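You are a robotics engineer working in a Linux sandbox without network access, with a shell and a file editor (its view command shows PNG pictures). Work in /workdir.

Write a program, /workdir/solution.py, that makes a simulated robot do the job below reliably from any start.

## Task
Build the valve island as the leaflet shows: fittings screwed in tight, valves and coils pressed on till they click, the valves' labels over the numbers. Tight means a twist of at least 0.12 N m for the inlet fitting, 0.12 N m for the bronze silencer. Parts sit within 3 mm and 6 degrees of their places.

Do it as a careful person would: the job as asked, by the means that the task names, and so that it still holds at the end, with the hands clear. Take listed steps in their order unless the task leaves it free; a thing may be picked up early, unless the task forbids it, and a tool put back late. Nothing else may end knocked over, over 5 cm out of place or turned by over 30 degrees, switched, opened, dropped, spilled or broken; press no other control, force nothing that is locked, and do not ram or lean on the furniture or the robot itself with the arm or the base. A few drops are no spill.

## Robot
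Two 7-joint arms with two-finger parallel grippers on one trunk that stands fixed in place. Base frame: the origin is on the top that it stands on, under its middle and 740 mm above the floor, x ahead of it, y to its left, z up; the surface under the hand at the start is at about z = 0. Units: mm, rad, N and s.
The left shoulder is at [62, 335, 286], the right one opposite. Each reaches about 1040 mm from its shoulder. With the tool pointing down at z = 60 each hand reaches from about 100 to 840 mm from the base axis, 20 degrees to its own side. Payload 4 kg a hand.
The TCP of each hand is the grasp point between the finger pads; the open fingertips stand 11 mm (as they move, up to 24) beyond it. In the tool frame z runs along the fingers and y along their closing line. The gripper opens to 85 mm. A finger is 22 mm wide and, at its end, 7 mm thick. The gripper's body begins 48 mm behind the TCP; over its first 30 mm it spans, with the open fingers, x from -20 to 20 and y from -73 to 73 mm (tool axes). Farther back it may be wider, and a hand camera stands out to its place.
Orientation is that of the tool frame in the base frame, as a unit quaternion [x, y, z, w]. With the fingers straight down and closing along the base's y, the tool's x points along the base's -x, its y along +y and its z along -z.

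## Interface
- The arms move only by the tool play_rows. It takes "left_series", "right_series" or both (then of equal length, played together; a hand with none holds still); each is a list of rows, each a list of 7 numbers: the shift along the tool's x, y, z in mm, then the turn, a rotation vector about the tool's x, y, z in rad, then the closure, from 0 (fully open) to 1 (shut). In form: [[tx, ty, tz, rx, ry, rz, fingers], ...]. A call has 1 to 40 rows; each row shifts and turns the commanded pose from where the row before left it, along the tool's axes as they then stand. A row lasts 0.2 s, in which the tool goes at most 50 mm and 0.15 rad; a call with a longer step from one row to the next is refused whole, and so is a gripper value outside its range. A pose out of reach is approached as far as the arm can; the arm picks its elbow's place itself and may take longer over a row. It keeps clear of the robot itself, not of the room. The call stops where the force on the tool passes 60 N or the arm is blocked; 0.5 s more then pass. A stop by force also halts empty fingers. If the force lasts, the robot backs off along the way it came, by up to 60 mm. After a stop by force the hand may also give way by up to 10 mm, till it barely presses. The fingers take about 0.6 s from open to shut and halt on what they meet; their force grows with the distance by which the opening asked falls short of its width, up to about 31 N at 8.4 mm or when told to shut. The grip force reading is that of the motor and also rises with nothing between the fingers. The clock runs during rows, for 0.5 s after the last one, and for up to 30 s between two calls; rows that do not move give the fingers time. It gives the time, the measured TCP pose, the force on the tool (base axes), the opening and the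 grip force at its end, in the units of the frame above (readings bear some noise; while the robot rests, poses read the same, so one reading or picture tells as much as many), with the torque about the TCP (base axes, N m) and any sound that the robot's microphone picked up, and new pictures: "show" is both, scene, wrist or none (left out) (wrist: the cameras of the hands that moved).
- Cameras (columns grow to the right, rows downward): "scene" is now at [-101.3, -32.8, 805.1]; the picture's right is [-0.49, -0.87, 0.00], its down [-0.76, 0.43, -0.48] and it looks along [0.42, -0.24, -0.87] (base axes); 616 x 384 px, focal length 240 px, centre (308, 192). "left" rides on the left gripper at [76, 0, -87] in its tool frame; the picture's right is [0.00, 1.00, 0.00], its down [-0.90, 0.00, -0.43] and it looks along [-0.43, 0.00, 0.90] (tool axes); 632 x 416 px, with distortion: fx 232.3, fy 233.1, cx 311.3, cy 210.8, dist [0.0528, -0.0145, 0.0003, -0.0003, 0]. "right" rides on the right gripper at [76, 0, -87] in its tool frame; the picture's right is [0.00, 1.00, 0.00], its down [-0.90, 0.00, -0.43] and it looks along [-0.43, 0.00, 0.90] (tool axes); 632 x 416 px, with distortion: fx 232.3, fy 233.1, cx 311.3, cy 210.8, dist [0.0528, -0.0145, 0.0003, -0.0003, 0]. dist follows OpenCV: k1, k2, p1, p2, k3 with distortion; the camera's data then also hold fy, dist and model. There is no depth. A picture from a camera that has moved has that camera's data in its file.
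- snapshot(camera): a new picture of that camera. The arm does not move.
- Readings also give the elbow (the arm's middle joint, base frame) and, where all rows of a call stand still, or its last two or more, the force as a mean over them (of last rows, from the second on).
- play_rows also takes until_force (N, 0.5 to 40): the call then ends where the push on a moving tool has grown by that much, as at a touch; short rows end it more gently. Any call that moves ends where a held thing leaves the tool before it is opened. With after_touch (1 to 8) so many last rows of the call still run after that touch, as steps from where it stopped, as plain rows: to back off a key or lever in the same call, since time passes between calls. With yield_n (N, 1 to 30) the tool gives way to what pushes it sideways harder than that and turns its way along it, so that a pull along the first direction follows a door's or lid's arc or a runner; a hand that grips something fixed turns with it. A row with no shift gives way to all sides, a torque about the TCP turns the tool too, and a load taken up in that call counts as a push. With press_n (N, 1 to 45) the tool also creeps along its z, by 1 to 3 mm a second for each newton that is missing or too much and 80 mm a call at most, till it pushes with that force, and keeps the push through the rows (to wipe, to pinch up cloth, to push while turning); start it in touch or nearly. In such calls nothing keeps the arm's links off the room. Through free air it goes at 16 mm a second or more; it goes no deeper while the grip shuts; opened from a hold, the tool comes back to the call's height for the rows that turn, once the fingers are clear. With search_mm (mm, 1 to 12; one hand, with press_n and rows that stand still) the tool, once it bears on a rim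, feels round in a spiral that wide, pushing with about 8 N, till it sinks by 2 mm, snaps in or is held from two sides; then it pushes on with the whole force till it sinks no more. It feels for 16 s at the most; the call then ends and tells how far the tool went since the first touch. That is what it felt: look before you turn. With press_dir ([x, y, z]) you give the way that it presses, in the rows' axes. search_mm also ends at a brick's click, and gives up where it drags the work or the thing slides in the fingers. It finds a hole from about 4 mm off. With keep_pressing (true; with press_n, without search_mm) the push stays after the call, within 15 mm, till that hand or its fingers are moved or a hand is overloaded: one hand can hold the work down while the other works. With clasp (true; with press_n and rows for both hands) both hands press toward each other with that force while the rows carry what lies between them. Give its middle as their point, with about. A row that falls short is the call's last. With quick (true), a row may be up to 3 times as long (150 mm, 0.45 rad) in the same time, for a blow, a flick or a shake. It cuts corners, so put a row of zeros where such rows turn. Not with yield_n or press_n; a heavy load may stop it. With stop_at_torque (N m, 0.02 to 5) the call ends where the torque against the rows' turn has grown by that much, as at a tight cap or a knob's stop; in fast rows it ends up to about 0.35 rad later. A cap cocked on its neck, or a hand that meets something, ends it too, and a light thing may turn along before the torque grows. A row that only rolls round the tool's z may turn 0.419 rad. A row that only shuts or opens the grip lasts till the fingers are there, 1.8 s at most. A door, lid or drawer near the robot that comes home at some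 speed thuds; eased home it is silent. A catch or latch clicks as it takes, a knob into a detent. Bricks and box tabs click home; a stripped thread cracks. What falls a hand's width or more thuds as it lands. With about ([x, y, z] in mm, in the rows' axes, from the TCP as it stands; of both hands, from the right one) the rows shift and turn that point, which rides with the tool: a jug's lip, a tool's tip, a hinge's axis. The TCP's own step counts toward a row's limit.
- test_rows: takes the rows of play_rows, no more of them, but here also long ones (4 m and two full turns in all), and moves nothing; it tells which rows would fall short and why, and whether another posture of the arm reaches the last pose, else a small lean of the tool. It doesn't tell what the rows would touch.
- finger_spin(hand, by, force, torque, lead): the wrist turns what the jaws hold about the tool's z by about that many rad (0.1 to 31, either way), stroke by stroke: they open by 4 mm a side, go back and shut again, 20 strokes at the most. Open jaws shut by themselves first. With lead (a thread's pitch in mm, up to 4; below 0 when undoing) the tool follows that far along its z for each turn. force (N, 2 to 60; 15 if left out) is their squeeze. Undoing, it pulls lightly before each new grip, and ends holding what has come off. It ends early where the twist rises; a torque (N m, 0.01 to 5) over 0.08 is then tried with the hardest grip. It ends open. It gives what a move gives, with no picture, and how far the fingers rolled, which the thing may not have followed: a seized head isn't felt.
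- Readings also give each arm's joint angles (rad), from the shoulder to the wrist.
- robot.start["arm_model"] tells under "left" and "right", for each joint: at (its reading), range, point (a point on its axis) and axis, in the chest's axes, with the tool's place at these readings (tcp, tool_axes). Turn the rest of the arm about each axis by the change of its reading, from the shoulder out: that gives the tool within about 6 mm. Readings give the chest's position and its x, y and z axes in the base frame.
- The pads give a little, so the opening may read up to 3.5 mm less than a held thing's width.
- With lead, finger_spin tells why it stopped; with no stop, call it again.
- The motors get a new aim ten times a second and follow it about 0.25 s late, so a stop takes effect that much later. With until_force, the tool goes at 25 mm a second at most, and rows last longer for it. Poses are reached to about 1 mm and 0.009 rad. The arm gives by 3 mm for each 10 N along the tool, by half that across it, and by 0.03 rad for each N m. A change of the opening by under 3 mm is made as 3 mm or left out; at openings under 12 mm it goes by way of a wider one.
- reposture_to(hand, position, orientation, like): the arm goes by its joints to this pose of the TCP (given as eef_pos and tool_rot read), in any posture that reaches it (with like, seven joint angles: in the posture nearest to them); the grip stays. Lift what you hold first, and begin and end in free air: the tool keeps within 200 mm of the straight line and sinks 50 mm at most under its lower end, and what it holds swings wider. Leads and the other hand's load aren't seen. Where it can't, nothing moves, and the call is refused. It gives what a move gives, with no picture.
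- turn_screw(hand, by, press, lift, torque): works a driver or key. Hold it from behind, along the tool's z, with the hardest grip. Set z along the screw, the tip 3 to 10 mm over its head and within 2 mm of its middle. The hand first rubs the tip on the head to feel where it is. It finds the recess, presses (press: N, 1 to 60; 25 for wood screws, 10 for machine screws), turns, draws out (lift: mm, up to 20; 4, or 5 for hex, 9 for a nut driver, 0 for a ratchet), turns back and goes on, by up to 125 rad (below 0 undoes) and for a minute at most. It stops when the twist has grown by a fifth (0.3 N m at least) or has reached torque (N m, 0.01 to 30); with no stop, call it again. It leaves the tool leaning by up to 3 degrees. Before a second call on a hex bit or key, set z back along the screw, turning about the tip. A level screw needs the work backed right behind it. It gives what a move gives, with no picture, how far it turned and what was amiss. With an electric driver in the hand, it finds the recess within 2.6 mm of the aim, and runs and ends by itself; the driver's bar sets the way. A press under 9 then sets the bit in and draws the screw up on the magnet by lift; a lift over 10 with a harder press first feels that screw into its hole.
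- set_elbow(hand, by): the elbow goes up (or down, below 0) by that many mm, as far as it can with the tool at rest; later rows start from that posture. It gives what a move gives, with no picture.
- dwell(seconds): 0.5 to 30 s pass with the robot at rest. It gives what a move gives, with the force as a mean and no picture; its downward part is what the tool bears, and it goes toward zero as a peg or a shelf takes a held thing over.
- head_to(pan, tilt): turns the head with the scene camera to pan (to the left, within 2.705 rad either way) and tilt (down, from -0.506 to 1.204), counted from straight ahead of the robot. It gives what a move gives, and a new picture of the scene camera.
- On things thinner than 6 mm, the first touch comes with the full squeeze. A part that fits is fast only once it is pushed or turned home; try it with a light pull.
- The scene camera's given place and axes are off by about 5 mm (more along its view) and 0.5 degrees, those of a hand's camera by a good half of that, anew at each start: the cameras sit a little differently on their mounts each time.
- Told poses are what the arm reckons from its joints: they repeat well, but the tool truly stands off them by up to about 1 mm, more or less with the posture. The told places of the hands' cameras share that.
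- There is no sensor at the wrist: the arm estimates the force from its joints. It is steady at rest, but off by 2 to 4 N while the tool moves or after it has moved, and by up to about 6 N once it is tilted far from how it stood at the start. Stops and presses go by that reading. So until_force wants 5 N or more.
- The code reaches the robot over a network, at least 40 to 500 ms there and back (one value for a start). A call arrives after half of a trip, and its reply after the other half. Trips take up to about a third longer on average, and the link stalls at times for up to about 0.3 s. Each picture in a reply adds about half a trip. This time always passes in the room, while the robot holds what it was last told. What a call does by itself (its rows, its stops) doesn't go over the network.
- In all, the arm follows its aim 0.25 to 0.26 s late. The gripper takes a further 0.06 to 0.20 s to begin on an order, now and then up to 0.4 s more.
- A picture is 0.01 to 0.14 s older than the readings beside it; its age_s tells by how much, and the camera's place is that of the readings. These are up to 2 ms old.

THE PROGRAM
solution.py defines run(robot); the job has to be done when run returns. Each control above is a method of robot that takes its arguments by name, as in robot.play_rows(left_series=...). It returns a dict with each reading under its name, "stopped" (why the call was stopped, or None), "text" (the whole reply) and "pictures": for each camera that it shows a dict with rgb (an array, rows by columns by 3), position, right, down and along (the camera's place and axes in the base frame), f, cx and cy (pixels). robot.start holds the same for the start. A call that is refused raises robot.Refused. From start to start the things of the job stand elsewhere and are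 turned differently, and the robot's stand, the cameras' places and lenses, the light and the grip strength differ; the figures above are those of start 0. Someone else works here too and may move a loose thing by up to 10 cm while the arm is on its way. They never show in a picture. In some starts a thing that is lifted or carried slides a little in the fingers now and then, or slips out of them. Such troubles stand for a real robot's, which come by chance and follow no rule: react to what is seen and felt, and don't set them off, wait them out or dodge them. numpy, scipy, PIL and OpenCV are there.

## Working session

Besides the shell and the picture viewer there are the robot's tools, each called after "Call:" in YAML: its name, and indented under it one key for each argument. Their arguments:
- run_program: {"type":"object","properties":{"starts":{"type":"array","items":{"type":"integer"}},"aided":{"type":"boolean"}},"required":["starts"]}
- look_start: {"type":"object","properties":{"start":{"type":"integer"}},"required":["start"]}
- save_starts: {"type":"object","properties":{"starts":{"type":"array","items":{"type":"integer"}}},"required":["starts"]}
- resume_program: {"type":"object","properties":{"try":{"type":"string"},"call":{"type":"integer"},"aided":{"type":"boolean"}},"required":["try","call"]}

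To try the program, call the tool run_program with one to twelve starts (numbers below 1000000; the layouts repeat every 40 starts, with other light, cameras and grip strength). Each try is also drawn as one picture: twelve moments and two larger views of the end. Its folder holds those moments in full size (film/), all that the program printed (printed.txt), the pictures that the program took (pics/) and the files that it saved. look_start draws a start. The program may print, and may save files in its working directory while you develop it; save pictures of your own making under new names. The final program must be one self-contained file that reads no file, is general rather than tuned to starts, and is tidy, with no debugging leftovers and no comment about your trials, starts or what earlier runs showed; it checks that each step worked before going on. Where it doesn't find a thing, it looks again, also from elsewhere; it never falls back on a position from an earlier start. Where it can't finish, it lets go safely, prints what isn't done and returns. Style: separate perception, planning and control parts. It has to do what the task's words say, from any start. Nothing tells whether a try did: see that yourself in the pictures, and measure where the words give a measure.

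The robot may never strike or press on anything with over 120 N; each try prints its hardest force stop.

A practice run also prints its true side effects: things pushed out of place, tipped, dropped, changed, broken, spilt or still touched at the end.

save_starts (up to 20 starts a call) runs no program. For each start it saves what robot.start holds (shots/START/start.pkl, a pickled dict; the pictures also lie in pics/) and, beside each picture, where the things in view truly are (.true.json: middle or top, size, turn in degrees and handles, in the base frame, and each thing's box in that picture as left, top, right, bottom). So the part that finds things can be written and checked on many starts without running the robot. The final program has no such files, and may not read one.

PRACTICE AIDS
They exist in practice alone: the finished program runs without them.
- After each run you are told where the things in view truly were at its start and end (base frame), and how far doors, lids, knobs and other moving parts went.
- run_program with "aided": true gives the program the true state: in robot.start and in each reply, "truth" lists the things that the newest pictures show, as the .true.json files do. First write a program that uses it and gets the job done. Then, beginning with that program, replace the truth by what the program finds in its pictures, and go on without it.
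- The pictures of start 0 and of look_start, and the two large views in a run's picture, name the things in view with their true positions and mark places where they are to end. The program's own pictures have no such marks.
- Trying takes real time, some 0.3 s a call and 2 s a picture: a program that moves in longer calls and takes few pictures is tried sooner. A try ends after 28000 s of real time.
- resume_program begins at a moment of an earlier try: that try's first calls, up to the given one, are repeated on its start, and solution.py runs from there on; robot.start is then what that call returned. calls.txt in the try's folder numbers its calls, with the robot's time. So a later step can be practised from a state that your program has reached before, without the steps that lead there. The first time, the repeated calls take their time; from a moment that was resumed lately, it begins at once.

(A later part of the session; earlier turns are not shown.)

Call:
run_program:
  starts: [1002,1003,1006,2008,2009,4010,4011,4016]

```text
start 1002: the program ran to its end; ended at 632 s after 295 calls; force stops 0; side effects: none; picture: runs/019_start1002/film.png
truly, at the start (base frame, mm): red valve middle [362.0, 125.0, 10.0], turned 76.0 degrees; white valve middle [259.0, 302.0, 10.0], turned 31.0 degrees; blue valve middle [116.0, 163.0, 10.0], turned -143.0 degrees; yellow valve middle [437.0, -82.0, 10.0], turned 128.0 degrees; green valve middle [113.0, 20.0, 10.0], turned -115.0 degrees; orange valve middle [444.0, 343.0, 10.0], turned 109.0 degrees; solenoid coil middle [334.0, 22.0, 11.0], turned 132.0 degrees; solenoid coil middle [355.0, -427.0, 11.0], turned 22.0 degrees; solenoid coil middle [125.0, -86.0, 11.0], turned -147.0 degrees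; solenoid coil middle [437.0, 25.0, 11.0], turned -41.0 degrees; solenoid coil middle [171.0, -88.0, 11.0], turned -62.0 degrees; solenoid coil middle [526.0, -331.0, 11.0], turned -1.0 degrees; solenoid coil middle [192.0, -37.0, 11.0], turned 72.0 degrees; solenoid coil middle [260.0, -252.0, 11.0], turned -168.0 degrees; solenoid coil middle [368.0, -217.0, 11.0], turned -68.0 degrees; inlet fitting middle [214.0, -317.0, 12.0], turned -62.0 degrees
truly, at the end (base frame, mm): red valve middle [265.0, 66.0, 54.0], turned -90.0 degrees; white valve middle [265.0, 27.0, 54.0], turned -91.0 degrees; blue valve middle [116.0, 163.0, 10.0], turned -143.0 degrees; yellow valve middle [437.0, -82.0, 10.0], turned 128.0 degrees; green valve middle [113.0, 20.0, 10.0], turned -115.0 degrees; orange valve middle [444.0, 343.0, 10.0], turned 109.0 degrees; solenoid coil middle [335.0, 37.0, 10.0], turned 178.0 degrees; solenoid coil middle [355.0, -427.0, 11.0], turned 22.0 degrees; solenoid coil middle [415.0, 36.0, 11.0], turned -146.0 degrees; solenoid coil middle [292.0, 66.0, 67.0], turned -42.0 degrees; solenoid coil middle [385.0, 155.0, 11.0], turned -4.0 degrees; solenoid coil middle [526.0, -331.0, 11.0], turned -1.0 degrees; solenoid coil middle [456.0, 206.0, 11.0], turned 132.0 degrees; solenoid coil middle [260.0, -252.0, 11.0], turned -168.0 degrees; solenoid coil middle [145.0, -165.0, 11.0], turned -10.0 degrees; inlet fitting middle [214.0, -317.0, 12.0], turned -62.0 degrees
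Setback: the right hand fell short: stopped in row 4 (right hand): the held thing left the tool; the commanded
Setback: the left hand fell short: stopped in row 4 (left hand): the held thing left the tool; the commanded p
Setback: the left hand fell short: stopped in row 1 (left hand): the held thing left the tool; the commanded p
Setback: the left hand fell short: out of reach
Setback: the coil is not where it was
Setback: the coil did not go in
Setback: the coil did not go in
Setback: the coil did not go in
Setback: the coil did not go in
Setback: the coil did not go in
Setback: the coil did not go in
Setback: the coil did not go in
Setback: the coil did not go in
Gave up: too many setbacks with the rear coil at station 1
Not done: rear coil at station 1, front coil at station 1, rear coil at station 2

start 1003: the program ran to its end; ended at 702 s after 325 calls; force stops 0; side effects: none; picture: runs/019_start1003/film.png
truly, at the start (base frame, mm): red valve middle [170.0, 275.0, 10.0], turned -142.0 degrees; white valve middle [444.0, 177.0, 10.0], turned -142.0 degrees; blue valve middle [355.0, 438.0, 10.0], turned 133.0 degrees; yellow valve middle [260.0, 289.0, 10.0], turned 109.0 degrees; green valve middle [448.0, 311.0, 10.0], turned -140.0 degrees; orange valve middle [229.0, 396.0, 10.0], turned 103.0 degrees; solenoid coil middle [455.0, -41.0, 11.0], turned -129.0 degrees; solenoid coil middle [580.0, -183.0, 11.0], turned -111.0 degrees; solenoid coil middle [382.0, -112.0, 11.0], turned 68.0 degrees; solenoid coil middle [421.0, 47.0, 11.0], turned -172.0 degrees; solenoid coil middle [210.0, -249.0, 11.0], turned -119.0 degrees; solenoid coil middle [181.0, 43.0, 11.0], turned -74.0 degrees; solenoid coil middle [355.0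, 192.0, 11.0], turned -132.0 degrees; solenoid coil middle [116.0, 13.0, 11.0], turned 64.0 degrees; solenoid coil middle [337.0, -1.0, 11.0], turned -99.0 degrees; inlet fitting middle [192.0, -159.0, 12.0], turned 143.0 degrees
truly, at the end (base frame, mm): red valve middle [265.0, 165.0, 54.0], turned -90.0 degrees; white valve middle [265.0, 127.0, 54.0], turned -90.0 degrees; blue valve middle [355.0, 438.0, 10.0], turned 133.0 degrees; yellow valve middle [260.0, 289.0, 10.0], turned 109.0 degrees; green valve middle [448.0, 311.0, 10.0], turned -140.0 degrees; orange valve middle [229.0, 396.0, 10.0], turned 103.0 degrees; solenoid coil middle [145.0, 106.0, 11.0], turned -129.0 degrees; solenoid coil middle [580.0, -183.0, 11.0], turned -111.0 degrees; solenoid coil middle [382.0, -112.0, 11.0], turned 68.0 degrees; solenoid coil middle [386.0, 207.0, 11.0], turned -142.0 degrees; solenoid coil middle [210.0, -249.0, 11.0], turned -119.0 degrees; solenoid coil middle [386.0, 126.0, 11.0], turned -75.0 degrees; solenoid coil middle [292.0, 165.0, 67.0], turned -139.0 degrees; solenoid coil middle [145.0, 186.0, 11.0], turned 34.0 degrees; solenoid coil middle [386.0, 46.0, 11.0], turned -100.0 degrees; inlet fitting middle [192.0, -159.0, 12.0], turned 143.0 degrees
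Setback: no way was found for the right arm
Setback: the right hand fell short: out of reach
Setback: the coil is not where it was
Setback: the coil did not go in
Setback: the coil did not go in
Setback: the coil did not go in
Setback: the coil did not go in
Setback: the coil did not go in
Setback: the coil did not go in
Setback: the coil did not go in
Setback: the coil did not go in
Setback: the coil did not go in
Gave up: too many setbacks with the rear coil at station 1
Not done: rear coil at station 1, front coil at station 1, rear coil at station 2

start 1006: the program ran to its end; ended at 470 s after 297 calls; force stops 0; side effects: none; picture: runs/019_start1006/film.png
truly, at the start (base frame, mm): red valve middle [199.0, 444.0, 10.0], turned -7.0 degrees; white valve middle [355.0, 475.0, 10.0], turned 88.0 degrees; blue valve middle [359.0, 161.0, 10.0], turned 156.0 degrees; yellow valve middle [426.0, 311.0, 10.0], turned -164.0 degrees; green valve middle [80.0, 145.0, 10.0], turned 100.0 degrees; orange valve middle [246.0, 311.0, 10.0], turned 50.0 degrees; solenoid coil middle [108.0, 18.0, 11.0], turned 159.0 degrees; solenoid coil middle [155.0, -309.0, 11.0], turned 79.0 degrees; solenoid coil middle [218.0, -130.0, 11.0], turned -150.0 degrees; solenoid coil middle [374.0, 58.0, 11.0], turned -27.0 degrees; solenoid coil middle [334.0, -104.0, 11.0], turned -7.0 degrees; solenoid coil middle [159.0, -11.0, 11.0], turned -66.0 degrees; solenoid coil middle [464.0, -355.0, 11.0], turned -141.0 degrees; solenoid coil middle [238.0, -216.0, 11.0], turned -83.0 degrees; solenoid coil middle [78.0, -78.0, 11.0], turned 18.0 degrees; inlet fitting middle [73.0, -180.0, 12.0], turned 6.0 degrees
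truly, at the end (base frame, mm): red valve middle [484.0, 444.0, 24.0], turned 0.0 degrees; white valve middle [355.0, 475.0, 10.0], turned 88.0 degrees; blue valve middle [359.0, 161.0, 10.0], turned 156.0 degrees; yellow valve middle [426.0, 311.0, 10.0], turned -164.0 degrees; green valve middle [80.0, 145.0, 10.0], turned 100.0 degrees; orange valve middle [246.0, 311.0, 10.0], turned 50.0 degrees; solenoid coil middle [108.0, 18.0, 11.0], turned 159.0 degrees; solenoid coil middle [155.0, -309.0, 11.0], turned 79.0 degrees; solenoid coil middle [218.0, -130.0, 11.0], turned -150.0 degrees; solenoid coil middle [374.0, 58.0, 11.0], turned -27.0 degrees; solenoid coil middle [334.0, -104.0, 11.0], turned -7.0 degrees; solenoid coil middle [159.0, -11.0, 11.0], turned -66.0 degrees; solenoid coil middle [464.0, -355.0, 11.0], turned -141.0 degrees; solenoid coil middle [238.0, -216.0, 11.0], turned -83.0 degrees; solenoid coil middle [78.0, -78.0, 11.0], turned 18.0 degrees; inlet fitting middle [73.0, -180.0, 12.0], turned 6.0 degrees
Setback: the red valve wants another grasp
Setback: the red valve wants another grasp
Gave up: too many setbacks with the red valve at station 1
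Not done: red valve at station 1, white valve at station 2, rear coil at station 1, front coil at station 1, r

start 2008: the program ran to its end; ended at 320 s after 77 calls; force stops 0; side effects: none; picture: runs/019_start2008/film.png
truly, at the start (base frame, mm): red valve middle [438.0, 106.0, 10.0], turned 161.0 degrees; white valve middle [297.0, 468.0, 10.0], turned 93.0 degrees; blue valve middle [162.0, 251.0, 10.0], turned -117.0 degrees; yellow valve middle [441.0, 236.0, 10.0], turned 56.0 degrees; green valve middle [292.0, 294.0, 10.0], turned 8.0 degrees; orange valve middle [505.0, 365.0, 10.0], turned 150.0 degrees; solenoid coil middle [195.0, -107.0, 11.0], turned 164.0 degrees; solenoid coil middle [261.0, -190.0, 11.0], turned 20.0 degrees; solenoid coil middle [529.0, -261.0, 11.0], turned 34.0 degrees; solenoid coil middle [199.0, 97.0, 11.0], turned 92.0 degrees; solenoid coil middle [62.0, -120.0, 11.0], turned -46.0 degrees; solenoid coil middle [329.0, -312.0, 11.0], turned 5.0 degrees; solenoid coil middle [153.0, 18.0, 11.0], turned 160.0 degrees; solenoid coil middle [374.0, -181.0, 11.0], turned 31.0 degrees; solenoid coil middle [439.0, -94.0, 11.0], turned -139.0 degrees; inlet fitting middle [376.0, -286.0, 12.0], turned 151.0 degrees
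truly, at the end (base frame, mm): red valve middle [438.0, 106.0, 10.0], turned 161.0 degrees; white valve middle [297.0, 468.0, 10.0], turned 93.0 degrees; blue valve middle [162.0, 251.0, 10.0], turned -117.0 degrees; yellow valve middle [441.0, 236.0, 10.0], turned 56.0 degrees; green valve middle [292.0, 294.0, 10.0], turned 8.0 degrees; orange valve middle [505.0, 365.0, 10.0], turned 150.0 degrees; solenoid coil middle [195.0, -107.0, 11.0], turned 164.0 degrees; solenoid coil middle [261.0, -190.0, 11.0], turned 20.0 degrees; solenoid coil middle [529.0, -261.0, 11.0], turned 34.0 degrees; solenoid coil middle [199.0, 97.0, 11.0], turned 92.0 degrees; solenoid coil middle [62.0, -120.0, 11.0], turned -46.0 degrees; solenoid coil middle [329.0, -312.0, 11.0], turned 5.0 degrees; solenoid coil middle [153.0, 18.0, 11.0], turned 160.0 degrees; solenoid coil middle [374.0, -181.0, 11.0], turned 31.0 degrees; solenoid coil middle [439.0, -94.0, 11.0], turned -139.0 degrees; inlet fitting middle [376.0, -286.0, 12.0], turned 151.0 degrees
The valve island is built.

start 2009: the program ran to its end; ended at 252 s after 61 calls; force stops 0; side effects: none; picture: runs/019_start2009/film.png
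truly, at the start (base frame, mm): red valve middle [323.0, 115.0, 10.0], turned -56.0 degrees; white valve middle [128.0, -80.0, 10.0], turned -49.0 degrees; blue valve middle [526.0, 154.0, 10.0], turned 94.0 degrees; yellow valve middle [418.0, 91.0, 10.0], turned -96.0 degrees; green valve middle [267.0, 270.0, 10.0], turned 49.0 degrees; orange valve middle [117.0, 100.0, 10.0], turned 113.0 degrees; solenoid coil middle [347.0, -248.0, 11.0], turned -94.0 degrees; solenoid coil middle [194.0, -299.0, 11.0], turned 45.0 degrees; solenoid coil middle [358.0, -332.0, 11.0], turned 115.0 degrees; solenoid coil middle [123.0, -223.0, 11.0], turned -43.0 degrees; solenoid coil middle [264.0, -461.0, 11.0], turned 6.0 degrees; solenoid coil middle [412.0, -205.0, 11.0], turned -72.0 degrees; inlet fitting middle [409.0, -78.0, 12.0], turned 11.0 degrees; bronze silencer middle [539.0, -461.0, 11.0], turned -56.0 degrees; bronze silencer middle [348.0, -463.0, 11.0], turned -69.0 degrees; valve island leaflet middle [630.0, -147.0, 133.0], turned -83.0 degrees
truly, at the end (base frame, mm): red valve middle [323.0, 115.0, 10.0], turned -56.0 degrees; white valve middle [128.0, -80.0, 10.0], turned -49.0 degrees; blue valve middle [526.0, 154.0, 10.0], turned 94.0 degrees; yellow valve middle [418.0, 91.0, 10.0], turned -96.0 degrees; green valve middle [267.0, 270.0, 10.0], turned 49.0 degrees; orange valve middle [117.0, 100.0, 10.0], turned 113.0 degrees; solenoid coil middle [213.0, -503.0, 11.0], turned -72.0 degrees; solenoid coil middle [347.0, -248.0, 11.0], turned -94.0 degrees; solenoid coil middle [203.0, -570.0, 11.0], turned -53.0 degrees; solenoid coil middle [194.0, -299.0, 11.0], turned 45.0 degrees; solenoid coil middle [358.0, -332.0, 11.0], turned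 115.0 degrees; solenoid coil middle [123.0, -223.0, 11.0], turned -43.0 degrees; solenoid coil middle [264.0, -461.0, 11.0], turned 6.0 degrees; solenoid coil middle [412.0, -205.0, 11.0], turned -72.0 degrees; solenoid coil middle [110.0, -399.0, 11.0], turned 108.0 degrees; inlet fitting middle [409.0, -78.0, 12.0], turned 11.0 degrees
The valve island is built.

start 4010: the program ran to its end; ended at 75 s after 22 calls; force stops 0; side effects: none; picture: runs/019_start4010/film.png
truly, at the start (base frame, mm): red valve middle [400.0, 96.0, 10.0], turned -81.0 degrees; white valve middle [169.0, 352.0, 10.0], turned 128.0 degrees; blue valve middle [287.0, 268.0, 10.0], turned -85.0 degrees; yellow valve middle [120.0, 117.0, 10.0], turned -149.0 degrees; green valve middle [434.0, 327.0, 10.0], turned 144.0 degrees; orange valve middle [533.0, 324.0, 10.0], turned 137.0 degrees; solenoid coil middle [161.0, -241.0, 11.0], turned 167.0 degrees; solenoid coil middle [134.0, -301.0, 11.0], turned -123.0 degrees; solenoid coil middle [296.0, -368.0, 11.0], turned -148.0 degrees; solenoid coil middle [123.0, -81.0, 11.0], turned 23.0 degrees; solenoid coil middle [200.0, -171.0, 11.0], turned -23.0 degrees; solenoid coil middle [324.0, -248.0, 11.0], turned 44.0 degrees; solenoid coil middle [499.0, -377.0, 11.0], turned 115.0 degrees; solenoid coil middle [373.0, -242.0, 11.0], turned 87.0 degrees; inlet fitting middle [67.0, -114.0, 12.0], turned 14.0 degrees; bronze silencer middle [369.0, -79.0, 11.0], turned -11.0 degrees
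truly, at the end (base frame, mm): red valve middle [400.0, 96.0, 10.0], turned -81.0 degrees; white valve middle [169.0, 352.0, 10.0], turned 128.0 degrees; blue valve middle [287.0, 268.0, 10.0], turned -85.0 degrees; yellow valve middle [120.0, 117.0, 10.0], turned -149.0 degrees; green valve middle [434.0, 327.0, 10.0], turned 144.0 degrees; orange valve middle [533.0, 324.0, 10.0], turned 137.0 degrees; solenoid coil middle [161.0, -241.0, 11.0], turned 167.0 degrees; solenoid coil middle [134.0, -301.0, 11.0], turned -123.0 degrees; solenoid coil middle [296.0, -368.0, 11.0], turned -148.0 degrees; solenoid coil middle [123.0, -81.0, 11.0], turned 23.0 degrees; solenoid coil middle [200.0, -171.0, 11.0], turned -23.0 degrees; solenoid coil middle [324.0, -248.0, 11.0], turned 44.0 degrees; solenoid coil middle [499.0, -377.0, 11.0], turned 115.0 degrees; solenoid coil middle [373.0, -242.0, 11.0], turned 87.0 degrees; solenoid coil middle [120.0, -408.0, 11.0], turned 177.0 degrees; inlet fitting middle [67.0, -114.0, 12.0], turned 14.0 degrees
The valve island is built.

start 4011: the program ran to its end; ended at 75 s after 25 calls; force stops 0; side effects: none; picture: runs/019_start4011/film.png
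truly, at the start (base frame, mm): red valve middle [374.0, 130.0, 10.0], turned 101.0 degrees; blue valve middle [340.0, 376.0, 10.0], turned -76.0 degrees; yellow valve middle [99.0, 137.0, 10.0], turned -135.0 degrees; green valve middle [450.0, 246.0, 10.0], turned 89.0 degrees; orange valve middle [468.0, 436.0, 10.0], turned -23.0 degrees; solenoid coil middle [373.0, -172.0, 11.0], turned -24.0 degrees; solenoid coil middle [426.0, -16.0, 11.0], turned -150.0 degrees; solenoid coil middle [517.0, -243.0, 11.0], turned 117.0 degrees; solenoid coil middle [448.0, 151.0, 11.0], turned 132.0 degrees; solenoid coil middle [177.0, -10.0, 11.0], turned 28.0 degrees; solenoid coil middle [295.0, -134.0, 11.0], turned -111.0 degrees; solenoid coil middle [150.0, 60.0, 11.0], turned 31.0 degrees; solenoid coil middle [352.0, -26.0, 11.0], turned 78.0 degrees; solenoid coil middle [211.0, -103.0, 11.0], turned 39.0 degrees; inlet fitting middle [487.0, -331.0, 12.0], turned 107.0 degrees; bronze silencer middle [524.0, -167.0, 11.0], turned -38.0 degrees
truly, at the end (base frame, mm): red valve middle [374.0, 130.0, 10.0], turned 101.0 degrees; blue valve middle [340.0, 376.0, 10.0], turned -76.0 degrees; yellow valve middle [99.0, 137.0, 10.0], turned -135.0 degrees; green valve middle [450.0, 246.0, 10.0], turned 89.0 degrees; orange valve middle [468.0, 436.0, 10.0], turned -23.0 degrees; solenoid coil middle [373.0, -172.0, 11.0], turned -24.0 degrees; solenoid coil middle [426.0, -16.0, 11.0], turned -150.0 degrees; solenoid coil middle [517.0, -243.0, 11.0], turned 117.0 degrees; solenoid coil middle [448.0, 151.0, 11.0], turned 132.0 degrees; solenoid coil middle [177.0, -10.0, 11.0], turned 28.0 degrees; solenoid coil middle [295.0, -134.0, 11.0], turned -111.0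 degrees; solenoid coil middle [150.0, 60.0, 11.0], turned 31.0 degrees; solenoid coil middle [352.0, -26.0, 11.0], turned 78.0 degrees; solenoid coil middle [211.0, -103.0, 11.0], turned 39.0 degrees; inlet fitting middle [487.0, -331.0, 12.0], turned 107.0 degrees; bronze silencer middle [524.0, -167.0, 11.0], turned -38.0 degrees
The valve island is built.

start 4016: the program ran to its end; ended at 101 s after 33 calls; force stops 0; side effects: none; picture: runs/019_start4016/film.png
truly, at the start (base frame, mm): red valve middle [410.0, -32.0, 10.0], turned 94.0 degrees; white valve middle [412.0, 158.0, 10.0], turned 166.0 degrees; blue valve middle [299.0, 294.0, 10.0], turned 99.0 degrees; yellow valve middle [262.0, 111.0, 10.0], turned -23.0 degrees; green valve middle [147.0, 193.0, 10.0], turned 73.0 degrees; orange valve middle [435.0, 262.0, 10.0], turned 98.0 degrees; solenoid coil middle [51.0, -479.0, 11.0], turned -98.0 degrees; solenoid coil middle [375.0, -289.0, 11.0], turned -45.0 degrees; solenoid coil middle [105.0, -153.0, 11.0], turned -152.0 degrees; solenoid coil middle [337.0, -408.0, 11.0], turned -62.0 degrees; solenoid coil middle [548.0, -401.0, 11.0], turned 60.0 degrees; solenoid coil middle [260.0, -417.0, 11.0], turned -180.0 degrees; solenoid coil middle [217.0, -320.0, 11.0], turned -36.0 degrees; solenoid coil middle [194.0, -266.0, 11.0], turned -175.0 degrees; solenoid coil middle [343.0, -135.0, 11.0], turned 125.0 degrees; inlet fitting middle [454.0, -271.0, 12.0], turned 115.0 degrees
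truly, at the end (base frame, mm): red valve middle [410.0, -32.0, 10.0], turned 94.0 degrees; white valve middle [412.0, 158.0, 10.0], turned 166.0 degrees; blue valve middle [299.0, 294.0, 10.0], turned 99.0 degrees; yellow valve middle [262.0, 111.0, 10.0], turned -23.0 degrees; green valve middle [147.0, 193.0, 10.0], turned 73.0 degrees; orange valve middle [435.0, 262.0, 10.0], turned 98.0 degrees; solenoid coil middle [51.0, -479.0, 11.0], turned -98.0 degrees; solenoid coil middle [375.0, -289.0, 11.0], turned -45.0 degrees; solenoid coil middle [105.0, -153.0, 11.0], turned -152.0 degrees; solenoid coil middle [337.0, -408.0, 11.0], turned -62.0 degrees; solenoid coil middle [548.0, -401.0, 11.0], turned 60.0 degrees; solenoid coil middle [260.0, -417.0, 11.0], turned -180.0 degrees; solenoid coil middle [217.0, -320.0, 11.0], turned -36.0 degrees; solenoid coil middle [194.0, -266.0, 11.0], turned -175.0 degrees; solenoid coil middle [343.0, -135.0, 11.0], turned 125.0 degrees; inlet fitting middle [454.0, -271.0, 12.0], turned 115.0 degrees
The valve island is built.
```

```bash
cd /workdir; sed -n '/SURVEY/,$p' runs/019_start1003/log.txt | cut -c1-230 | head -150
```

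```text
SURVEY missing [] rack True t 44.9
TAKE red valve [170.3 296.7  10. ] z[-0.08, -1.0, 0.0] x-5 right tool [140.2 245.1  24. ] z[0.06, 0.82, -0.57] x85 w 9 16 -> upright [ 55. 185.   0.] label 0.0 cpu 13
  17 50 play r [237.2 250.  201.4] w 25.2 F [-0.5, 3.3, 0.5]
  18 53 repo r [236.6 233.4 176.7] w 25.2 F [-0.8, 0.6, 2.3]
  19 56 repo r [135.8 192.3 221. ] w 25.2 F [-1.7, 2.1, 3.0]
  20 58 play r [135.7 192.3  61.6] w 25.2 F [-2.3, 1.3, 2.8]
  21 view r [135.  166.  170.5] cpu 13
  22 60 play r [135.4 207.8  51.5] w 25.2 F [-1.4, 2.5, 3.1]
  23 63 play r [140.  246.4  24. ] w 25.2 F [-1.2, 1.8, 3.3] {'until_force': 7}
  24 64 play r [139.9 246.4  23.9] w 8.6 F [-1.8, 2.2, 3.3]
  25 66 play r [139.3 246.3  89. ] w 8.6 F [-1.4, 2.3, 2.2]
  26 68 play r [139.6 246.3 249.1] w 8.6 F [-1.9, 2.9, 2.5]
  REFUSED right reposture_to was refused: it found no way there; nothing moved [139.6, 246.3, 249.1] [1.32, 0.35, -0.1, 2.16, 0.08, -0.33, -0.02] [84.0, 186.0, 159.0] [1.27, 0.46, -0.0, 2.02, -1.14, 0.48, -1.32]
  27 70 play r [139.2 246.4 289.4] w 8.6 F [-1.9, 2.7, 1.1]
  REFUSED right reposture_to was refused: it found no way there; nothing moved [139.2, 246.4, 289.4] [1.31, 0.27, -0.12, 2.1, 0.09, -0.19, -0.03] [84.0, 186.0, 159.0] [1.27, 0.46, -0.0, 2.02, -1.14, 0.48, -1.32]
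  REFUSED right reposture_to was refused: it found no way there; nothing moved [139.2, 246.4, 289.4] [1.31, 0.27, -0.12, 2.1, 0.09, -0.19, -0.03] [84.0, 186.0, 159.0] [1.27, 0.46, -0.0, 2.02, -1.14, 0.48, -1.32]
>> Setback: no way was found for the right arm
  28 71 play r [139.4 246.2 288.6] w 8.6 F [-0.2, 2.0, 2.5]
  29 77 repo r [171.6 -20.  179.8] w 8.6 F [-0.6, 1.1, -0.6]
  30 80 repo r [ 495.5 -246.9  118.2] w 8.6 F [-0.2, 1.0, -2.2]
  31 view r [ 441.9 -152.1  144.5] cpu 15
    in hand [ 0.1 -0.   0.4] [0. 0. 0.] paint 0.80 edge 0.45 share 0.97
    place off [0. 0. 0.]
PUT red valve [ 525. -245.    0.] z[0.0, 0.0, 1.0] x30 tool [ 495.5 -245.9   54.2] z[0.29, -0.5, -0.82] x120 None
  32 82 play r [ 495.4 -245.9  107.2] w 8.6 F [-2.1, 0.4, -0.2]
  33 84 play r [ 495.6 -245.3   68. ] w 8.6 F [-1.2, 0.1, 0.4]
  34 85 play r [ 495.6 -245.7   54.9] w 8.6 F [-0.2, 0.3, 4.3] {'until_force': 7}
  35 87 play r [ 495.5 -245.7   54.9] w 15.5 F [0.7, 1.3, -1.2]
  36 88 play r [ 476.2 -213.1  105.5] w 15.5 F [-0.7, 1.0, 0.5]
  37 view r [ 422.7 -118.2  131.5] cpu 16
  39 94 repo r [ 420.7 -329.1  360. ] w 15.5 F [0.5, 0.6, 0.6]
  40 97 repo r [ 559.8 -224.7   98.8] w 15.5 F [0.1, 0.7, -0.7]
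  41 99 play r [ 559.7 -224.9   99. ] w 85.0 F [0.1, 0.8, -0.7]
  42 view r [ 645.4 -176.6  152.7] cpu 18
TAKE red valve [ 525.1 -244.2    0. ] z[0.0, 0.0, 1.0] x-150 right tool [ 525.1 -244.2   39.3] z[0.0, 0.0, -1.0] x30 w 20 16 -> seat [265.1 163.3  30. ] label 1.0 cpu 19
  44 102 play r [ 559.7 -224.9   99. ] w 36.0 F [0.2, 0.8, -0.7]
  45 105 repo r [ 525.4 -243.7  104.7] w 36.0 F [-0.4, 0.5, 0.1]
  46 view r [ 589.8 -207.3  188.9] cpu 19
  47 107 play r [ 524.9 -244.    87. ] w 36.0 F [0.0, 1.1, -0.5]
  48 110 play r [ 524.7 -243.9   39.2] w 36.0 F [-0.2, 0.3, 1.4] {'until_force': 7}
  49 111 play r [ 524.7 -243.9   39.5] w 20.2 F [-0.2, 1.0, 1.4]
  50 113 play r [ 524.4 -244.1  104. ] w 20.2 F [-0.3, 2.9, -0.7]
  51 116 repo r [ 329.6 -139.3  180.2] w 20.2 F [0.2, 0.5, -0.5]
  52 119 repo r [265.4 162.8 134.2] w 20.2 F [-0.7, 0.7, -0.3]
  53 view r [191.5 164.6 218.4] cpu 20
    in hand [ 0.   0.  -0.6] [ 0.  -2.3  0. ] paint 0.69 edge 0.38 share 0.80
    place off [1.  0.6 0. ]
PUT red valve [266.1 163.9  30. ] z[0.0, 0.0, 1.0] x-0 tool [266.8 163.9  68.9] z[-0.04, 0.0, -1.0] x180 red valve at station 1
  54 122 play r [267.7 163.8 121.4] w 20.2 F [0.1, 0.6, -0.4]
  55 123 play r [266.5 163.8  89.2] w 20.2 F [-0.5, 0.5, 1.2]
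  56 125 play r [267.3 164.7  75.3] w 20.2 F [0.6, 1.0, 2.1] {'until_force': 7} stopped in row 6 (right hand): the force on the tool changed by as much as was asked; the commanded pose now lies on the row's lin
  57 127 play r [267.3 164.4  75.3] w 20.2 F [-0.5, 1.3, 1.6] {'until_force': 7} stopped in row 3 (right hand): the force on the tool changed by as much as was asked; the commanded pose now lies on the row's lin
  58 138 play r [266.4 165.   69.5] w 20.2 F [-0.9, 2.2, 2.0] {'press_n': 32, 'search_mm': 4} stopped in row 6 (right hand): it sank and bears again, or is held from two sides; the commanded pose is now the measured one {'the righ
  59 139 play r [266.5 165.   69.4] w 27.4 F [-0.8, 1.8, 1.5]
  60 141 play r [268.  164.7 134.9] w 27.4 F [0.3, 1.1, 0.4]
  61 view r [196.7 166.8 221.3] cpu 21
>> The red valve at station 1 is fitted.
TAKE white valve [431.1 195.3  10. ] z[0.5, -0.86, 0.0] x-150 right tool [437.6 184.1  27. ] z[-0.0, -0.0, -1.0] x-150 w 26 16 -> lying [ 563.5 -280.3   10. ] label 2.3 cpu 23
  63 145 play r [268.  165.1 134.6] w 42.1 F [0.0, 0.6, 0.7]
  64 147 repo r [437.6 183.8  92.5] w 42.1 F [-0.7, -0.3, 2.2]
  65 view r [373.  148.  176.8] cpu 23
  66 149 play r [439.2 184.9  74.5] w 42.1 F [0.0, 0.3, 0.8]
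  67 152 play r [438.7 184.4  26.4] w 42.1 F [0.0, 1.0, 0.3] {'until_force': 7}
  68 154 play r [438.5 184.7  27.4] w 25.9 F [-1.0, 0.0, 0.8]
  69 155 play r [438.5 184.4  91.7] w 25.9 F [-1.3, 0.2, -2.1]
  70 159 repo r [ 353.8 -123.1  360.3] w 25.9 F [-0.2, 1.7, -0.8]
  71 162 repo r [ 556.4 -291.5   92. ] w 25.9 F [0.3, 0.1, -0.3]
  72 view r [ 493.  -252.9  176. ] cpu 24
    in hand [-0.3  0.  -1.1] [0. 0. 0.] paint 0.90 edge 0.19 share 0.68
    place off [0. 0. 0.]
PUT white valve [ 563.5 -280.3   10. ] z[-0.5, -0.87, 0.0] x150 tool [ 556.7 -291.4   26.3] z[-0.0, 0.0, -1.0] x150 None
  73 164 play r [ 556.8 -291.1   79.2] w 25.9 F [-0.2, 0.1, 0.3]
  74 165 play r [ 556.3 -291.4   39.7] w 25.9 F [0.6, 1.2, 0.4]
  75 167 play r [ 557.1 -291.3   27.5] w 25.9 F [0.7, 0.9, 0.5] {'until_force': 7} stopped in row 5 (right hand): the force on the tool changed by as much as was asked; the commanded pose now lies on the row's lin
  76 168 play r [ 557.1 -291.3   27.4] w 25.9 F [0.7, 1.0, 5.6] {'until_force': 7}
  77 170 play r [ 557.  -291.3   27.4] w 33.1 F [0.0, 1.7, -0.6]
  78 172 play r [ 556.  -291.5   89. ] w 33.1 F [0.1, -0.1, -1.1]
  79 view r [ 492.6 -252.9  173. ] cpu 25
TAKE white valve [ 563.7 -281.9   10. ] z[-0.5, -0.86, 0.0] x150 right tool [ 517.2 -310.2   28.8] z[0.21, 0.37, -0.91] x-120 w 9 16 -> upright [ 405. -405.    0.] label 3.5 cpu 26
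  81 175 play r [ 556.  -291.5   88.9] w 25.2 F [-0.9, -0.6, -0.6]
  82 176 play r [ 556.  -291.5  129.2] w 25.2 F [0.3, 0.6, 0.9]
  83 187 repo r [ 503.1 -334.3   87.8] w 25.2 F [-1.1, 0.8, 1.5]
  84 view r [ 450.5 -422.3  133.1] cpu 26
  85 189 play r [ 507.3 -327.    72. ] w 25.2 F [-2.8, 1.0, 2.2]
  86 192 play r [ 518.5 -309.4   29.1] w 25.2 F [0.3, 1.4, 1.9] {'until_force': 7}
  87 193 play r [ 518.4 -309.5   29. ] w 8.6 F [0.2, 1.5, 1.9]
  88 195 play r [ 517.6 -309.3   93.6] w 8.6 F [-1.0, 0.4, 0.1]
  89 199 repo r [ 354.5 -122.4  360.6] w 8.6 F [-0.5, 0.6, 0.7]
  90 203 repo r [ 379.1 -386.4  152.8] w 8.6 F [-1.0, 0.9, -2.3]
  91 204 play r [ 379.3 -386.2  111.8] w 8.6 F [-0.2, 1.9, -1.0]
  92 view r [ 378.3 -341.4  214.5] cpu 27
    in hand [-0.3  0.  -1.2] [0. 0. 0.] paint 0.69 edge 0.53 share 0.40
    place off [0. 0. 0.]
PUT white valve [ 405. -405.    0.] z[0.0, 0.0, 1.0] x180 tool [ 379.  -387.2   47.4] z[-0.0, -0.91, -0.42] x-90 None
  93 206 play r [ 378.7 -387.8  100.3] w 8.6 F [-0.3, -0.2, -2.3]
  94 207 play r [ 379.3 -387.3   61.2] w 8.6 F [0.5, 0.5, -0.7]
  95 209 play r [ 378.6 -387.8   48.3] w 8.6 F [0.5, 0.6, 0.5] {'until_force': 7} stopped in row 5 (right hand): the force on the tool changed by as much as was asked; the commanded pose now lies on the row's lin
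  96 211 play r [ 378.7 -387.4   48.3] w 8.6 F [0.1, 1.4, 0.4] {'until_force': 7} stopped in row 1 (right hand): the force on the tool changed by as much as was asked; the commanded pose now lies on the row's lin
  97 212 play r [ 378.7 -387.4   48.2] w 15.5 F [-0.1, 1.6, -0.2]
  98 213 play r [ 378.4 -328.    75.2] w 15.5 F [0.6, 1.1, -1.6]
  99 view r [ 377.3 -282.7  177.7] cpu 27
TAKE white valve [ 405.3 -405.5    0. ] z[0.0, 0.0, 1.0] x180 right tool [ 405.3 -405.5   39.3] z[0.0, 0.0, -1.0] x180 w 20 16 -> seat [265.1 125.3  30. ] label 2.1 cpu 28
  101 216 play r [ 378.4 -328.4   75.3] w 35.6 F [0.5, 1.1, -1.7]
  102 217 play r [ 379.  -328.6  116.3] w 35.6 F [-0.7, 0.8, -1.4]
  103 220 repo r [ 405.5 -405.3  144.6] w 35.6 F [-1.4, 1.0, -0.3]
  104 222 play r [ 404.6 -406.1  103.8] w 35.6 F [0.4, 0.7, -0.6]
  105 view r [ 330.5 -404.2  187.8] cpu 28
  106 224 play r [ 406.4 -407.6   87.2] w 35.6 F [0.0, 0.5, 1.0]
  107 227 play r [ 406.1 -407.6   39.5] w 35.6 F [-1.2, 0.6, 1.1] {'until_force': 7}
  108 228 play r [ 406.1 -407.6   39.5] w 20.2 F [-1.2, 1.1, 0.8]
  109 230 play r [ 405.6 -407.4  104.6] w 20.2 F [-0.2, 0.8, -0.9]
  110 234 repo r [264.5 125.4 134.5] w 20.2 F [0.8, 0.7, -0.1]
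  111 view r [338.5 124.2 218.7] cpu 29
    in hand [0.  0.  0.1] [0. 0. 0.] paint 0.82 edge 0.27 share 0.81
    place off [-0.7  1.8  0. ]
PUT white valve [264.4 127.   30. ] z[0.0, 0.0, 1.0] x-0 tool [264.3 127.   69.6] z[-0.0, -0.0, -1.0] x-0 white valve at station 2
  112 236 play r [264.1 127.1 122.2] w 20.2 F [-0.7, 0.8, 0.6]
  113 238 play r [264.2 126.6  89.5] w 20.2 F [-1.2, 0.2, 1.0]
  114 240 play r [264.7 127.6  75.9] w 20.2 F [-0.6, 1.1, 1.1] {'until_force': 7} stopped in row 6 (right hand): the force on the tool changed by as much as was asked; the commanded pose now lies on the row's lin
  115 241 play r [264.6 127.3  76. ] w 20.2 F [0.8, 1.2, 0.5] {'until_force': 7} stopped in row 3 (right hand): the force on the tool changed by as much as was asked; the commanded pose now lies on the row's lin
  116 251 play r [264.5 127.5  69.5] w 20.2 F [-1.5, 0.1, 0.8] {'press_n': 32, 'search_mm': 4} stopped in row 6 (right hand): it sank and bears again, or is held from two sides; the commanded pose is now the measured one {'the rig
  117 252 play r [264.5 127.5  69.4] w 27.4 F [-0.6, 0.5, 0.4]
  118 253 play r [263.2 127.4 135.3] w 27.4 F [0.4, 0.5, 0.1]
  119 view r [336.3 126.2 220.3] cpu 30
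>> The white valve at station 2 is fitted.
TAKE coil [355.4 191.2   0. ] z[0.0, 0.0, 1.0] x-1 right tool [355.4 191.2  31.2] z[0.0, 0.0, -1.0] x0 w 22 16 -> seat [291.1 163.2  56. ] label inf cpu 31
  121 257 play r [263.3 127.2 134.3] w 38.2 F [0.3, 0.1, 0.3]
  122 258 play r [264.  127.4 174.6] w 38.2 F [-0.8, 1.3, -0.3]
  123 260 repo r [355.8 190.9  96.2] w 38.2 F [-0.4, 0.5, 0.3]
  124 view r [429.7 190.  180.5] cpu 31
  125 261 play r [354.4 192.9  79.9] w 38.2 F [-1.3, -0.1, 0.8]
  126 264 play r [354.3 192.1  31.1] w 38.2 F [0.7, 1.4, 0.7] {'until_force': 7}
  127 266 play r [354.4 192.2  31.2] w 22.0 F [0.8, 1.5, 0.8]
  128 267 play r [354.3 191.7  95.8] w 22.0 F [0.7, 0.4, -0.4]
  129 269 repo r [290.9 163.1 152.6] w 22.0 F [0.0, 1.0, 0.5]
  130 view r [364.8 162.2 236.9] cpu 32
    in hand [-0.2  0.  -0.5] [0. 0. 0.] paint 0.83 edge 0.57 share 0.86
    place off [-0.9  1.6  0. ]
PUT coil [290.2 164.9  56. ] z[0.0, 0.0, 1.0] x-0 tool [290.4 164.9  86.7] z[0.0, 0.0, -1.0] x-0 rear coil at station 1
  131 271 play r [290.2 165.2 139.9] w 22.0 F [-1.0, 0.8, 1.1]
  132 272 play r [290.2 164.7 121.4] w 22.0 F [0.1, 1.3, 0.4]
  133 275 play r [291.7 164.6  88.5] w 22.0 F [0.2, 1.3, 2.3] {'until_force': 7} stopped in row 10 (right hand): the force on the tool changed by as much as was asked; the commanded pose now lies on the row's li
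  134 276 play r [291.8 164.5  88.5] w 22.0 F [0.7, 0.6, 2.1] {'until_force': 7} stopped in row 2 (right hand): the force on the tool changed by as much as was asked; the commanded pose now lies on the row's lin
  135 278 play r [292.4 164.9  82.9] w 21.6 F [-2.9, -9.6, 27.1] {'press_n': 32} {'heard': 'snap'}
  136 280 play r [292.4 164.8  82.4] w 29.5 F [-0.4, -0.5, 1.5]
  137 281 play r [290.1 164.8 133. ] w 29.5 F [-0.3, 1.0, -0.1]
>> Setback: the right hand fell short: out of reach
  138 view r [363.9 163.7 217.3] cpu 32
    found [] doubted [('coil', [290.0, 165.0])]
TAKE coil [290.2 164.9  56. ] z[0.0, 0.0, 1.0] x-0 right tool [290.2 164.9  87.2] z[0.0, 0.0, -1.0] x30 w 22 16 -> seat [291.1 163.2  56. ] label inf cpu 34
```

```bash
cd /workdir && grep -v '^  [0-9]* [0-9]* \(play\|repo\)' runs/019_start1006/log.txt | sed -n '/SURVEY/,$p' | cut -c1-230 | head -60; echo; sed -n '/SURVEY/,$p' runs/019_start1002/log.txt | cut -c1-200 | sed -n '1,400p' | grep -B7 -A8 'held thing' | grep -v '^>>' | head -70
```

```text
SURVEY missing [] rack True t 107.2
TAKE red valve [177.8 429.1  10. ] z[0.77, 0.64, 0.0] x130 left tool [234.8 442.9  27.1] z[-0.54, -0.45, -0.71] x-140 w 9 16 -> upright [485. 455.   0.] label 0.0 cpu 27
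  42 view l [279.1 481.9 192.3] cpu 27
  49 view l [460.9 591.3 130.7] cpu 28
    in hand [0.1 0.  0.2] [0. 0. 0.] paint 0.65 edge 0.47 share 0.98
    place off [0. 0. 0.]
PUT red valve [485. 455.   0.] z[0.0, 0.0, 1.0] x0 tool [459.  472.4  53. ] z[-0.0, -0.71, -0.71] x90 None
  55 view l [460.9 637.9 110.8] cpu 28
  60 view l [627.1 451.1 161.3] cpu 30
    found [('red valve', 'u', [475.0, 454.0], 0.22)] doubted [('red valve', [485.0, 455.0])]
TAKE red valve [475.1 453.7   0. ] z[0.0, 0.0, 1.0] x-0 left tool [481.  453.7  38.3] z[-0.26, 0.0, -0.97] x-0 w 20 16 -> seat [265.6 164.4  30. ] label 1.0 cpu 31
  64 view l [595.  452.4 172.2] cpu 31
    found [('red valve', 'u', [481.0, 454.0], 0.22)] doubted []
>> Setback: the red valve wants another grasp
  65 view l [595.1 452.4 172. ] cpu 32
    found [('red valve', 'u', [481.0, 454.0], 0.22)] doubted []
TAKE red valve [480.9 453.8   0. ] z[0.0, 0.0, 1.0] x-0 left tool [486.8 453.8  38.3] z[-0.26, 0.0, -0.97] x-0 w 20 16 -> seat [265.6 164.4  30. ] label 1.0 cpu 33
  68 view l [600.6 450.6 172. ] cpu 33
    found [('red valve', 'u', [484.0, 454.0], 0.22)] doubted []
>> Setback: the red valve wants another grasp
  69 view l [600.6 450.6 172. ] cpu 34
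  73 view l [619.9 451.8 161.2] cpu 36
    found [('red valve', 'u', [479.0, 454.0], 0.22)] doubted []
TAKE red valve [478.7 453.8   0. ] z[0.0, 0.0, 1.0] x-0 left tool [484.6 453.8  38.3] z[-0.26, 0.0, -0.97] x-0 w 20 16 -> seat [265.6 164.4  30. ] label 1.0 cpu 37
  77 view l [598.8 452.1 171.6] cpu 37
  84 view l [368.5 162.  204. ] cpu 39
    in hand [-0.1  0.  -0.2] [0. 0. 0.] paint 0.63 edge 0.56 share 0.86
    place off [ 0.1 -0.8  0. ]
  88 view l [683.2 322.1 174.1] cpu 40
    in hand [-0.1 -0.  -0.4] [0. 0. 0.] paint 0.58 edge 0.54 share 0.80
    place off [0. 0. 0.]
PUT red valve [595. 375.   0.] z[0.0, 0.0, 1.0] x150 tool [600.4 371.9  37.7] z[-0.22, 0.13, -0.97] x-30 None
  94 view l [697.5 313.1 169.6] cpu 40
TAKE red valve [594.8 375.1   0. ] z[0.0, 0.0, 1.0] x150 left tool [589.7 378.   38.3] z[0.22, -0.13, -0.97] x-30 w 20 16 -> seat [265.6 164.4  30. ] label 2.5 cpu 41
  98 view l [616.1 361.3 211.5] cpu 42
  105 view l [222.5 166.1 242.5] cpu 42
    in hand [0.1 0.  0.4] [0. 0. 0.] paint 0.75 edge 0.58 share 0.69
    place off [ 0.2 -0.8  0. ]
  108 view l [542.  309.1 211.9] cpu 43
    in hand [ 0.2  0.  -0.5] [-0.  -3.8 -0. ] paint 0.84 edge 0.69 share 0.67
    place off [0. 0. 0.]
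PUT red valve [565. 345.   0.] z[0.0, 0.0, 1.0] x60 tool [568.4 350.9  37.4] z[-0.16, -0.28, -0.95] x-120 None
  115 view l [556.8 334.7 214.7] cpu 44
TAKE red valve [565.  345.8   0. ] z[0.0, 0.0, 1.0] x60 left tool [568.  351.   38.3] z[-0.13, -0.23, -0.97] x-120 w 20 16 -> seat [265.6 164.4  30. ] label 1.5 cpu 44
  119 view l [551.1 324.5 211.3] cpu 44
  126 view l [223.3 165.6 242.9] cpu 45
    in hand [0.  0.  0.1] [0. 0. 0.] paint 0.78 edge 0.49 share 0.69
    place off [ 0.5 -0.7  0. ]
  128 view l [504.8 427.6 213. ] cpu 46
    in hand [-0.2 -0.  -0.8] [0. 0. 0.] paint 0.73 edge 0.59 share 0.69
    place off [0. 0. 0.]
PUT red valve [485. 465.   0.] z[0.0, 0.0, 1.0] x120 tool [482.2 469.8  37.8] z[0.13, -0.22, -0.97] x-60 None
  134 view l [496.5 442.  208.9] cpu 46
TAKE red valve [485.4 465.2   0. ] z[0.0, 0.0, 1.0] x120 left tool [482.5 470.4  38.3] z[0.13, -0.22, -0.97] x-60 w 20 16 -> seat [265.6 164.4  30. ] label 1.5 cpu 47
  138 view l [497.3 442.9 210.6] cpu 47
  144 view l [223.5 166.1 243.4] cpu 48
    in hand [0.1 0.  0.5] [0. 0. 0.] paint 0.79 edge 0.52 share 0.70
    place off [ 0.2 -0.8  0. ]
  147 view l [542.7 308.7 213.2] cpu 49
    in hand [ 0.1 -0.  -0.4] [ 0.  -2.9  0. ] paint 0.84 edge 0.67 share 0.68

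  41 106 repo r [232.3 206.4  92.2] w 35.5 F [0.6, -1.3, 0.1]
  42 109 repo r [364.6 236.  144.3] w 35.5 F [0.8, -0.1, 0.5]
  43 110 play r [364.8 236.3 104.9] w 35.5 F [0.3, 0.0, 1.3]
  44 view r [285.8 235.1 190.6] cpu 21
  45 112 play r [364.8 236.8  87.4] w 35.5 F [0.6, 0.3, 0.2]
  46 115 play r [365.2 236.9  39.6] w 35.5 F [0.9, 0.3, 1.9] {'until_force': 7}
  47 116 play r [365.2 236.8  39.6] w 19.9 F [1.0, 0.1, 2.0]
  48 118 play r [364.5 237.1 102.6] w 0.0 F [0.6, -0.5, -1.7] stopped in row 4 (right hand): the held thing left the tool; the commanded pose is now the measured one
    forget red valve [364.5 237.1  79.6]
  49 119 play r [364.9 237.2 103.1] w 16.1 F [0.9, -0.6, -1.7]
  50 view r [285.8 236.4 188.8] cpu 22
    found [('red valve', 'u', [364.0, 237.0], 0.32)] doubted []
  52 123 repo r [324.5 236.8  99.1] w 16.1 F [1.6, -0.1, 0.7]
  53 125 play r [324.7 236.8  99.1] w 84.8 F [1.6, -0.2, 0.7]
  54 view r [221.2 236.1 152.8] cpu 23
TAKE red valve [364.  237.3   0. ] z[0.0, 0.0, 1.0] x0 right tool [364.  237.3  39.3] z[0.0, 0.0, -1.0] x-180 w 20 16 -> seat [265.8  65.1  30. ] label 1.0 cpu 25
--
  115 258 play l [266.9  29.4 137. ] w 37.9 F [-0.3, -0.8, -1.0]
  116 260 repo l [332.8  20.4 136.4] w 37.9 F [-1.7, -0.6, 0.2]
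  117 261 play l [332.7  20.1  95.8] w 37.9 F [-0.7, -0.8, 1.0]
  118 view l [254.1  19.8 185.5] cpu 33
  119 262 play l [333.4  20.8  78.7] w 37.9 F [1.1, -0.8, 0.8]
  120 265 play l [333.2  21.1  30.5] w 37.9 F [-0.2, -0.3, 1.5] {'until_force': 7}
  121 266 play l [333.3  21.   30.7] w 22.1 F [-0.1, -0.3, 1.7]
  122 268 play l [333.9  20.9  96.4] w 0.0 F [-1.0, 0.6, -2.3] stopped in row 4 (left hand): the held thing left the tool; the commanded pose is now the measured one
    forget coil [333.9  20.9  85.4]
  123 269 play l [333.9  21.   96.2] w 16.1 F [-0.9, 0.3, -2.1]
  124 270 play l [334.6  21.2 146.6] w 16.1 F [-0.4, 0.4, -2.3]
  125 view l [256.   21.  236.2] cpu 33
    found [('coil', 'u', [334.0, 21.0], 0.61)] doubted []
TAKE coil [333.5  21.1   0. ] z[0.0, 0.0, 1.0] x0 left tool [333.5  21.1  31.2] z[0.0, 0.0, -1.0] x180 w 22 16 -> seat [291.8  64.8  56. ] label inf cpu 35
  127 274 play l [334.2  21.3 146.1] w 37.9 F [-0.5, 0.7, -2.0]
  128 275 repo l [333.8  20.7  96.2] w 37.9 F [-0.7, 1.2, 2.8]
  129 view l [255.2  20.5 185.8] cpu 35
  130 276 play l [333.3  21.   78.6] w 37.9 F [0.7, -0.9, 0.7]
  131 280 play l [333.5  20.8  30.9] w 37.9 F [0.7, 0.9, 1.6] {'until_force': 7}
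  132 281 play l [333.5  20.8  31.1] w 21.6 F [0.8, 0.9, 1.6]
  133 282 play l [333.9  20.7  96.7] w 19.2 F [-0.1, -0.1, -1.7]
  134 283 play l [333.4  21.  101.7] w 0.0 F [0.0, 0.2, -1.8] stopped in row 1 (left hand): the held thing left the tool; the commanded pose is now the measured one
    forget coil [333.4  21.   90.7]
  135 284 play l [333.4  21.  101.3] w 16.1 F [0.1, 0.4, -1.4]
  136 view l [254.9  20.8 191. ] cpu 35
    found [('coil', 'l', [334.0, 36.0], 0.35)] doubted []
TAKE coil [436.3  23.1   0. ] z[0.0, 0.0, 1.0] x1 left tool [436.3  23.1  31.2] z[0.0, 0.0, -1.0] x180 w 22 16 -> seat [291.8  64.8  56. ] label inf cpu 37
  138 287 play l [333.4  21.  101.4] w 37.9 F [0.1, 0.4, -1.5]
  139 289 repo l [436.2  23.3  95.8] w 37.9 F [-0.5, -0.2, 1.2]
  140 view l [357.7  23.1 185.5] cpu 37
```

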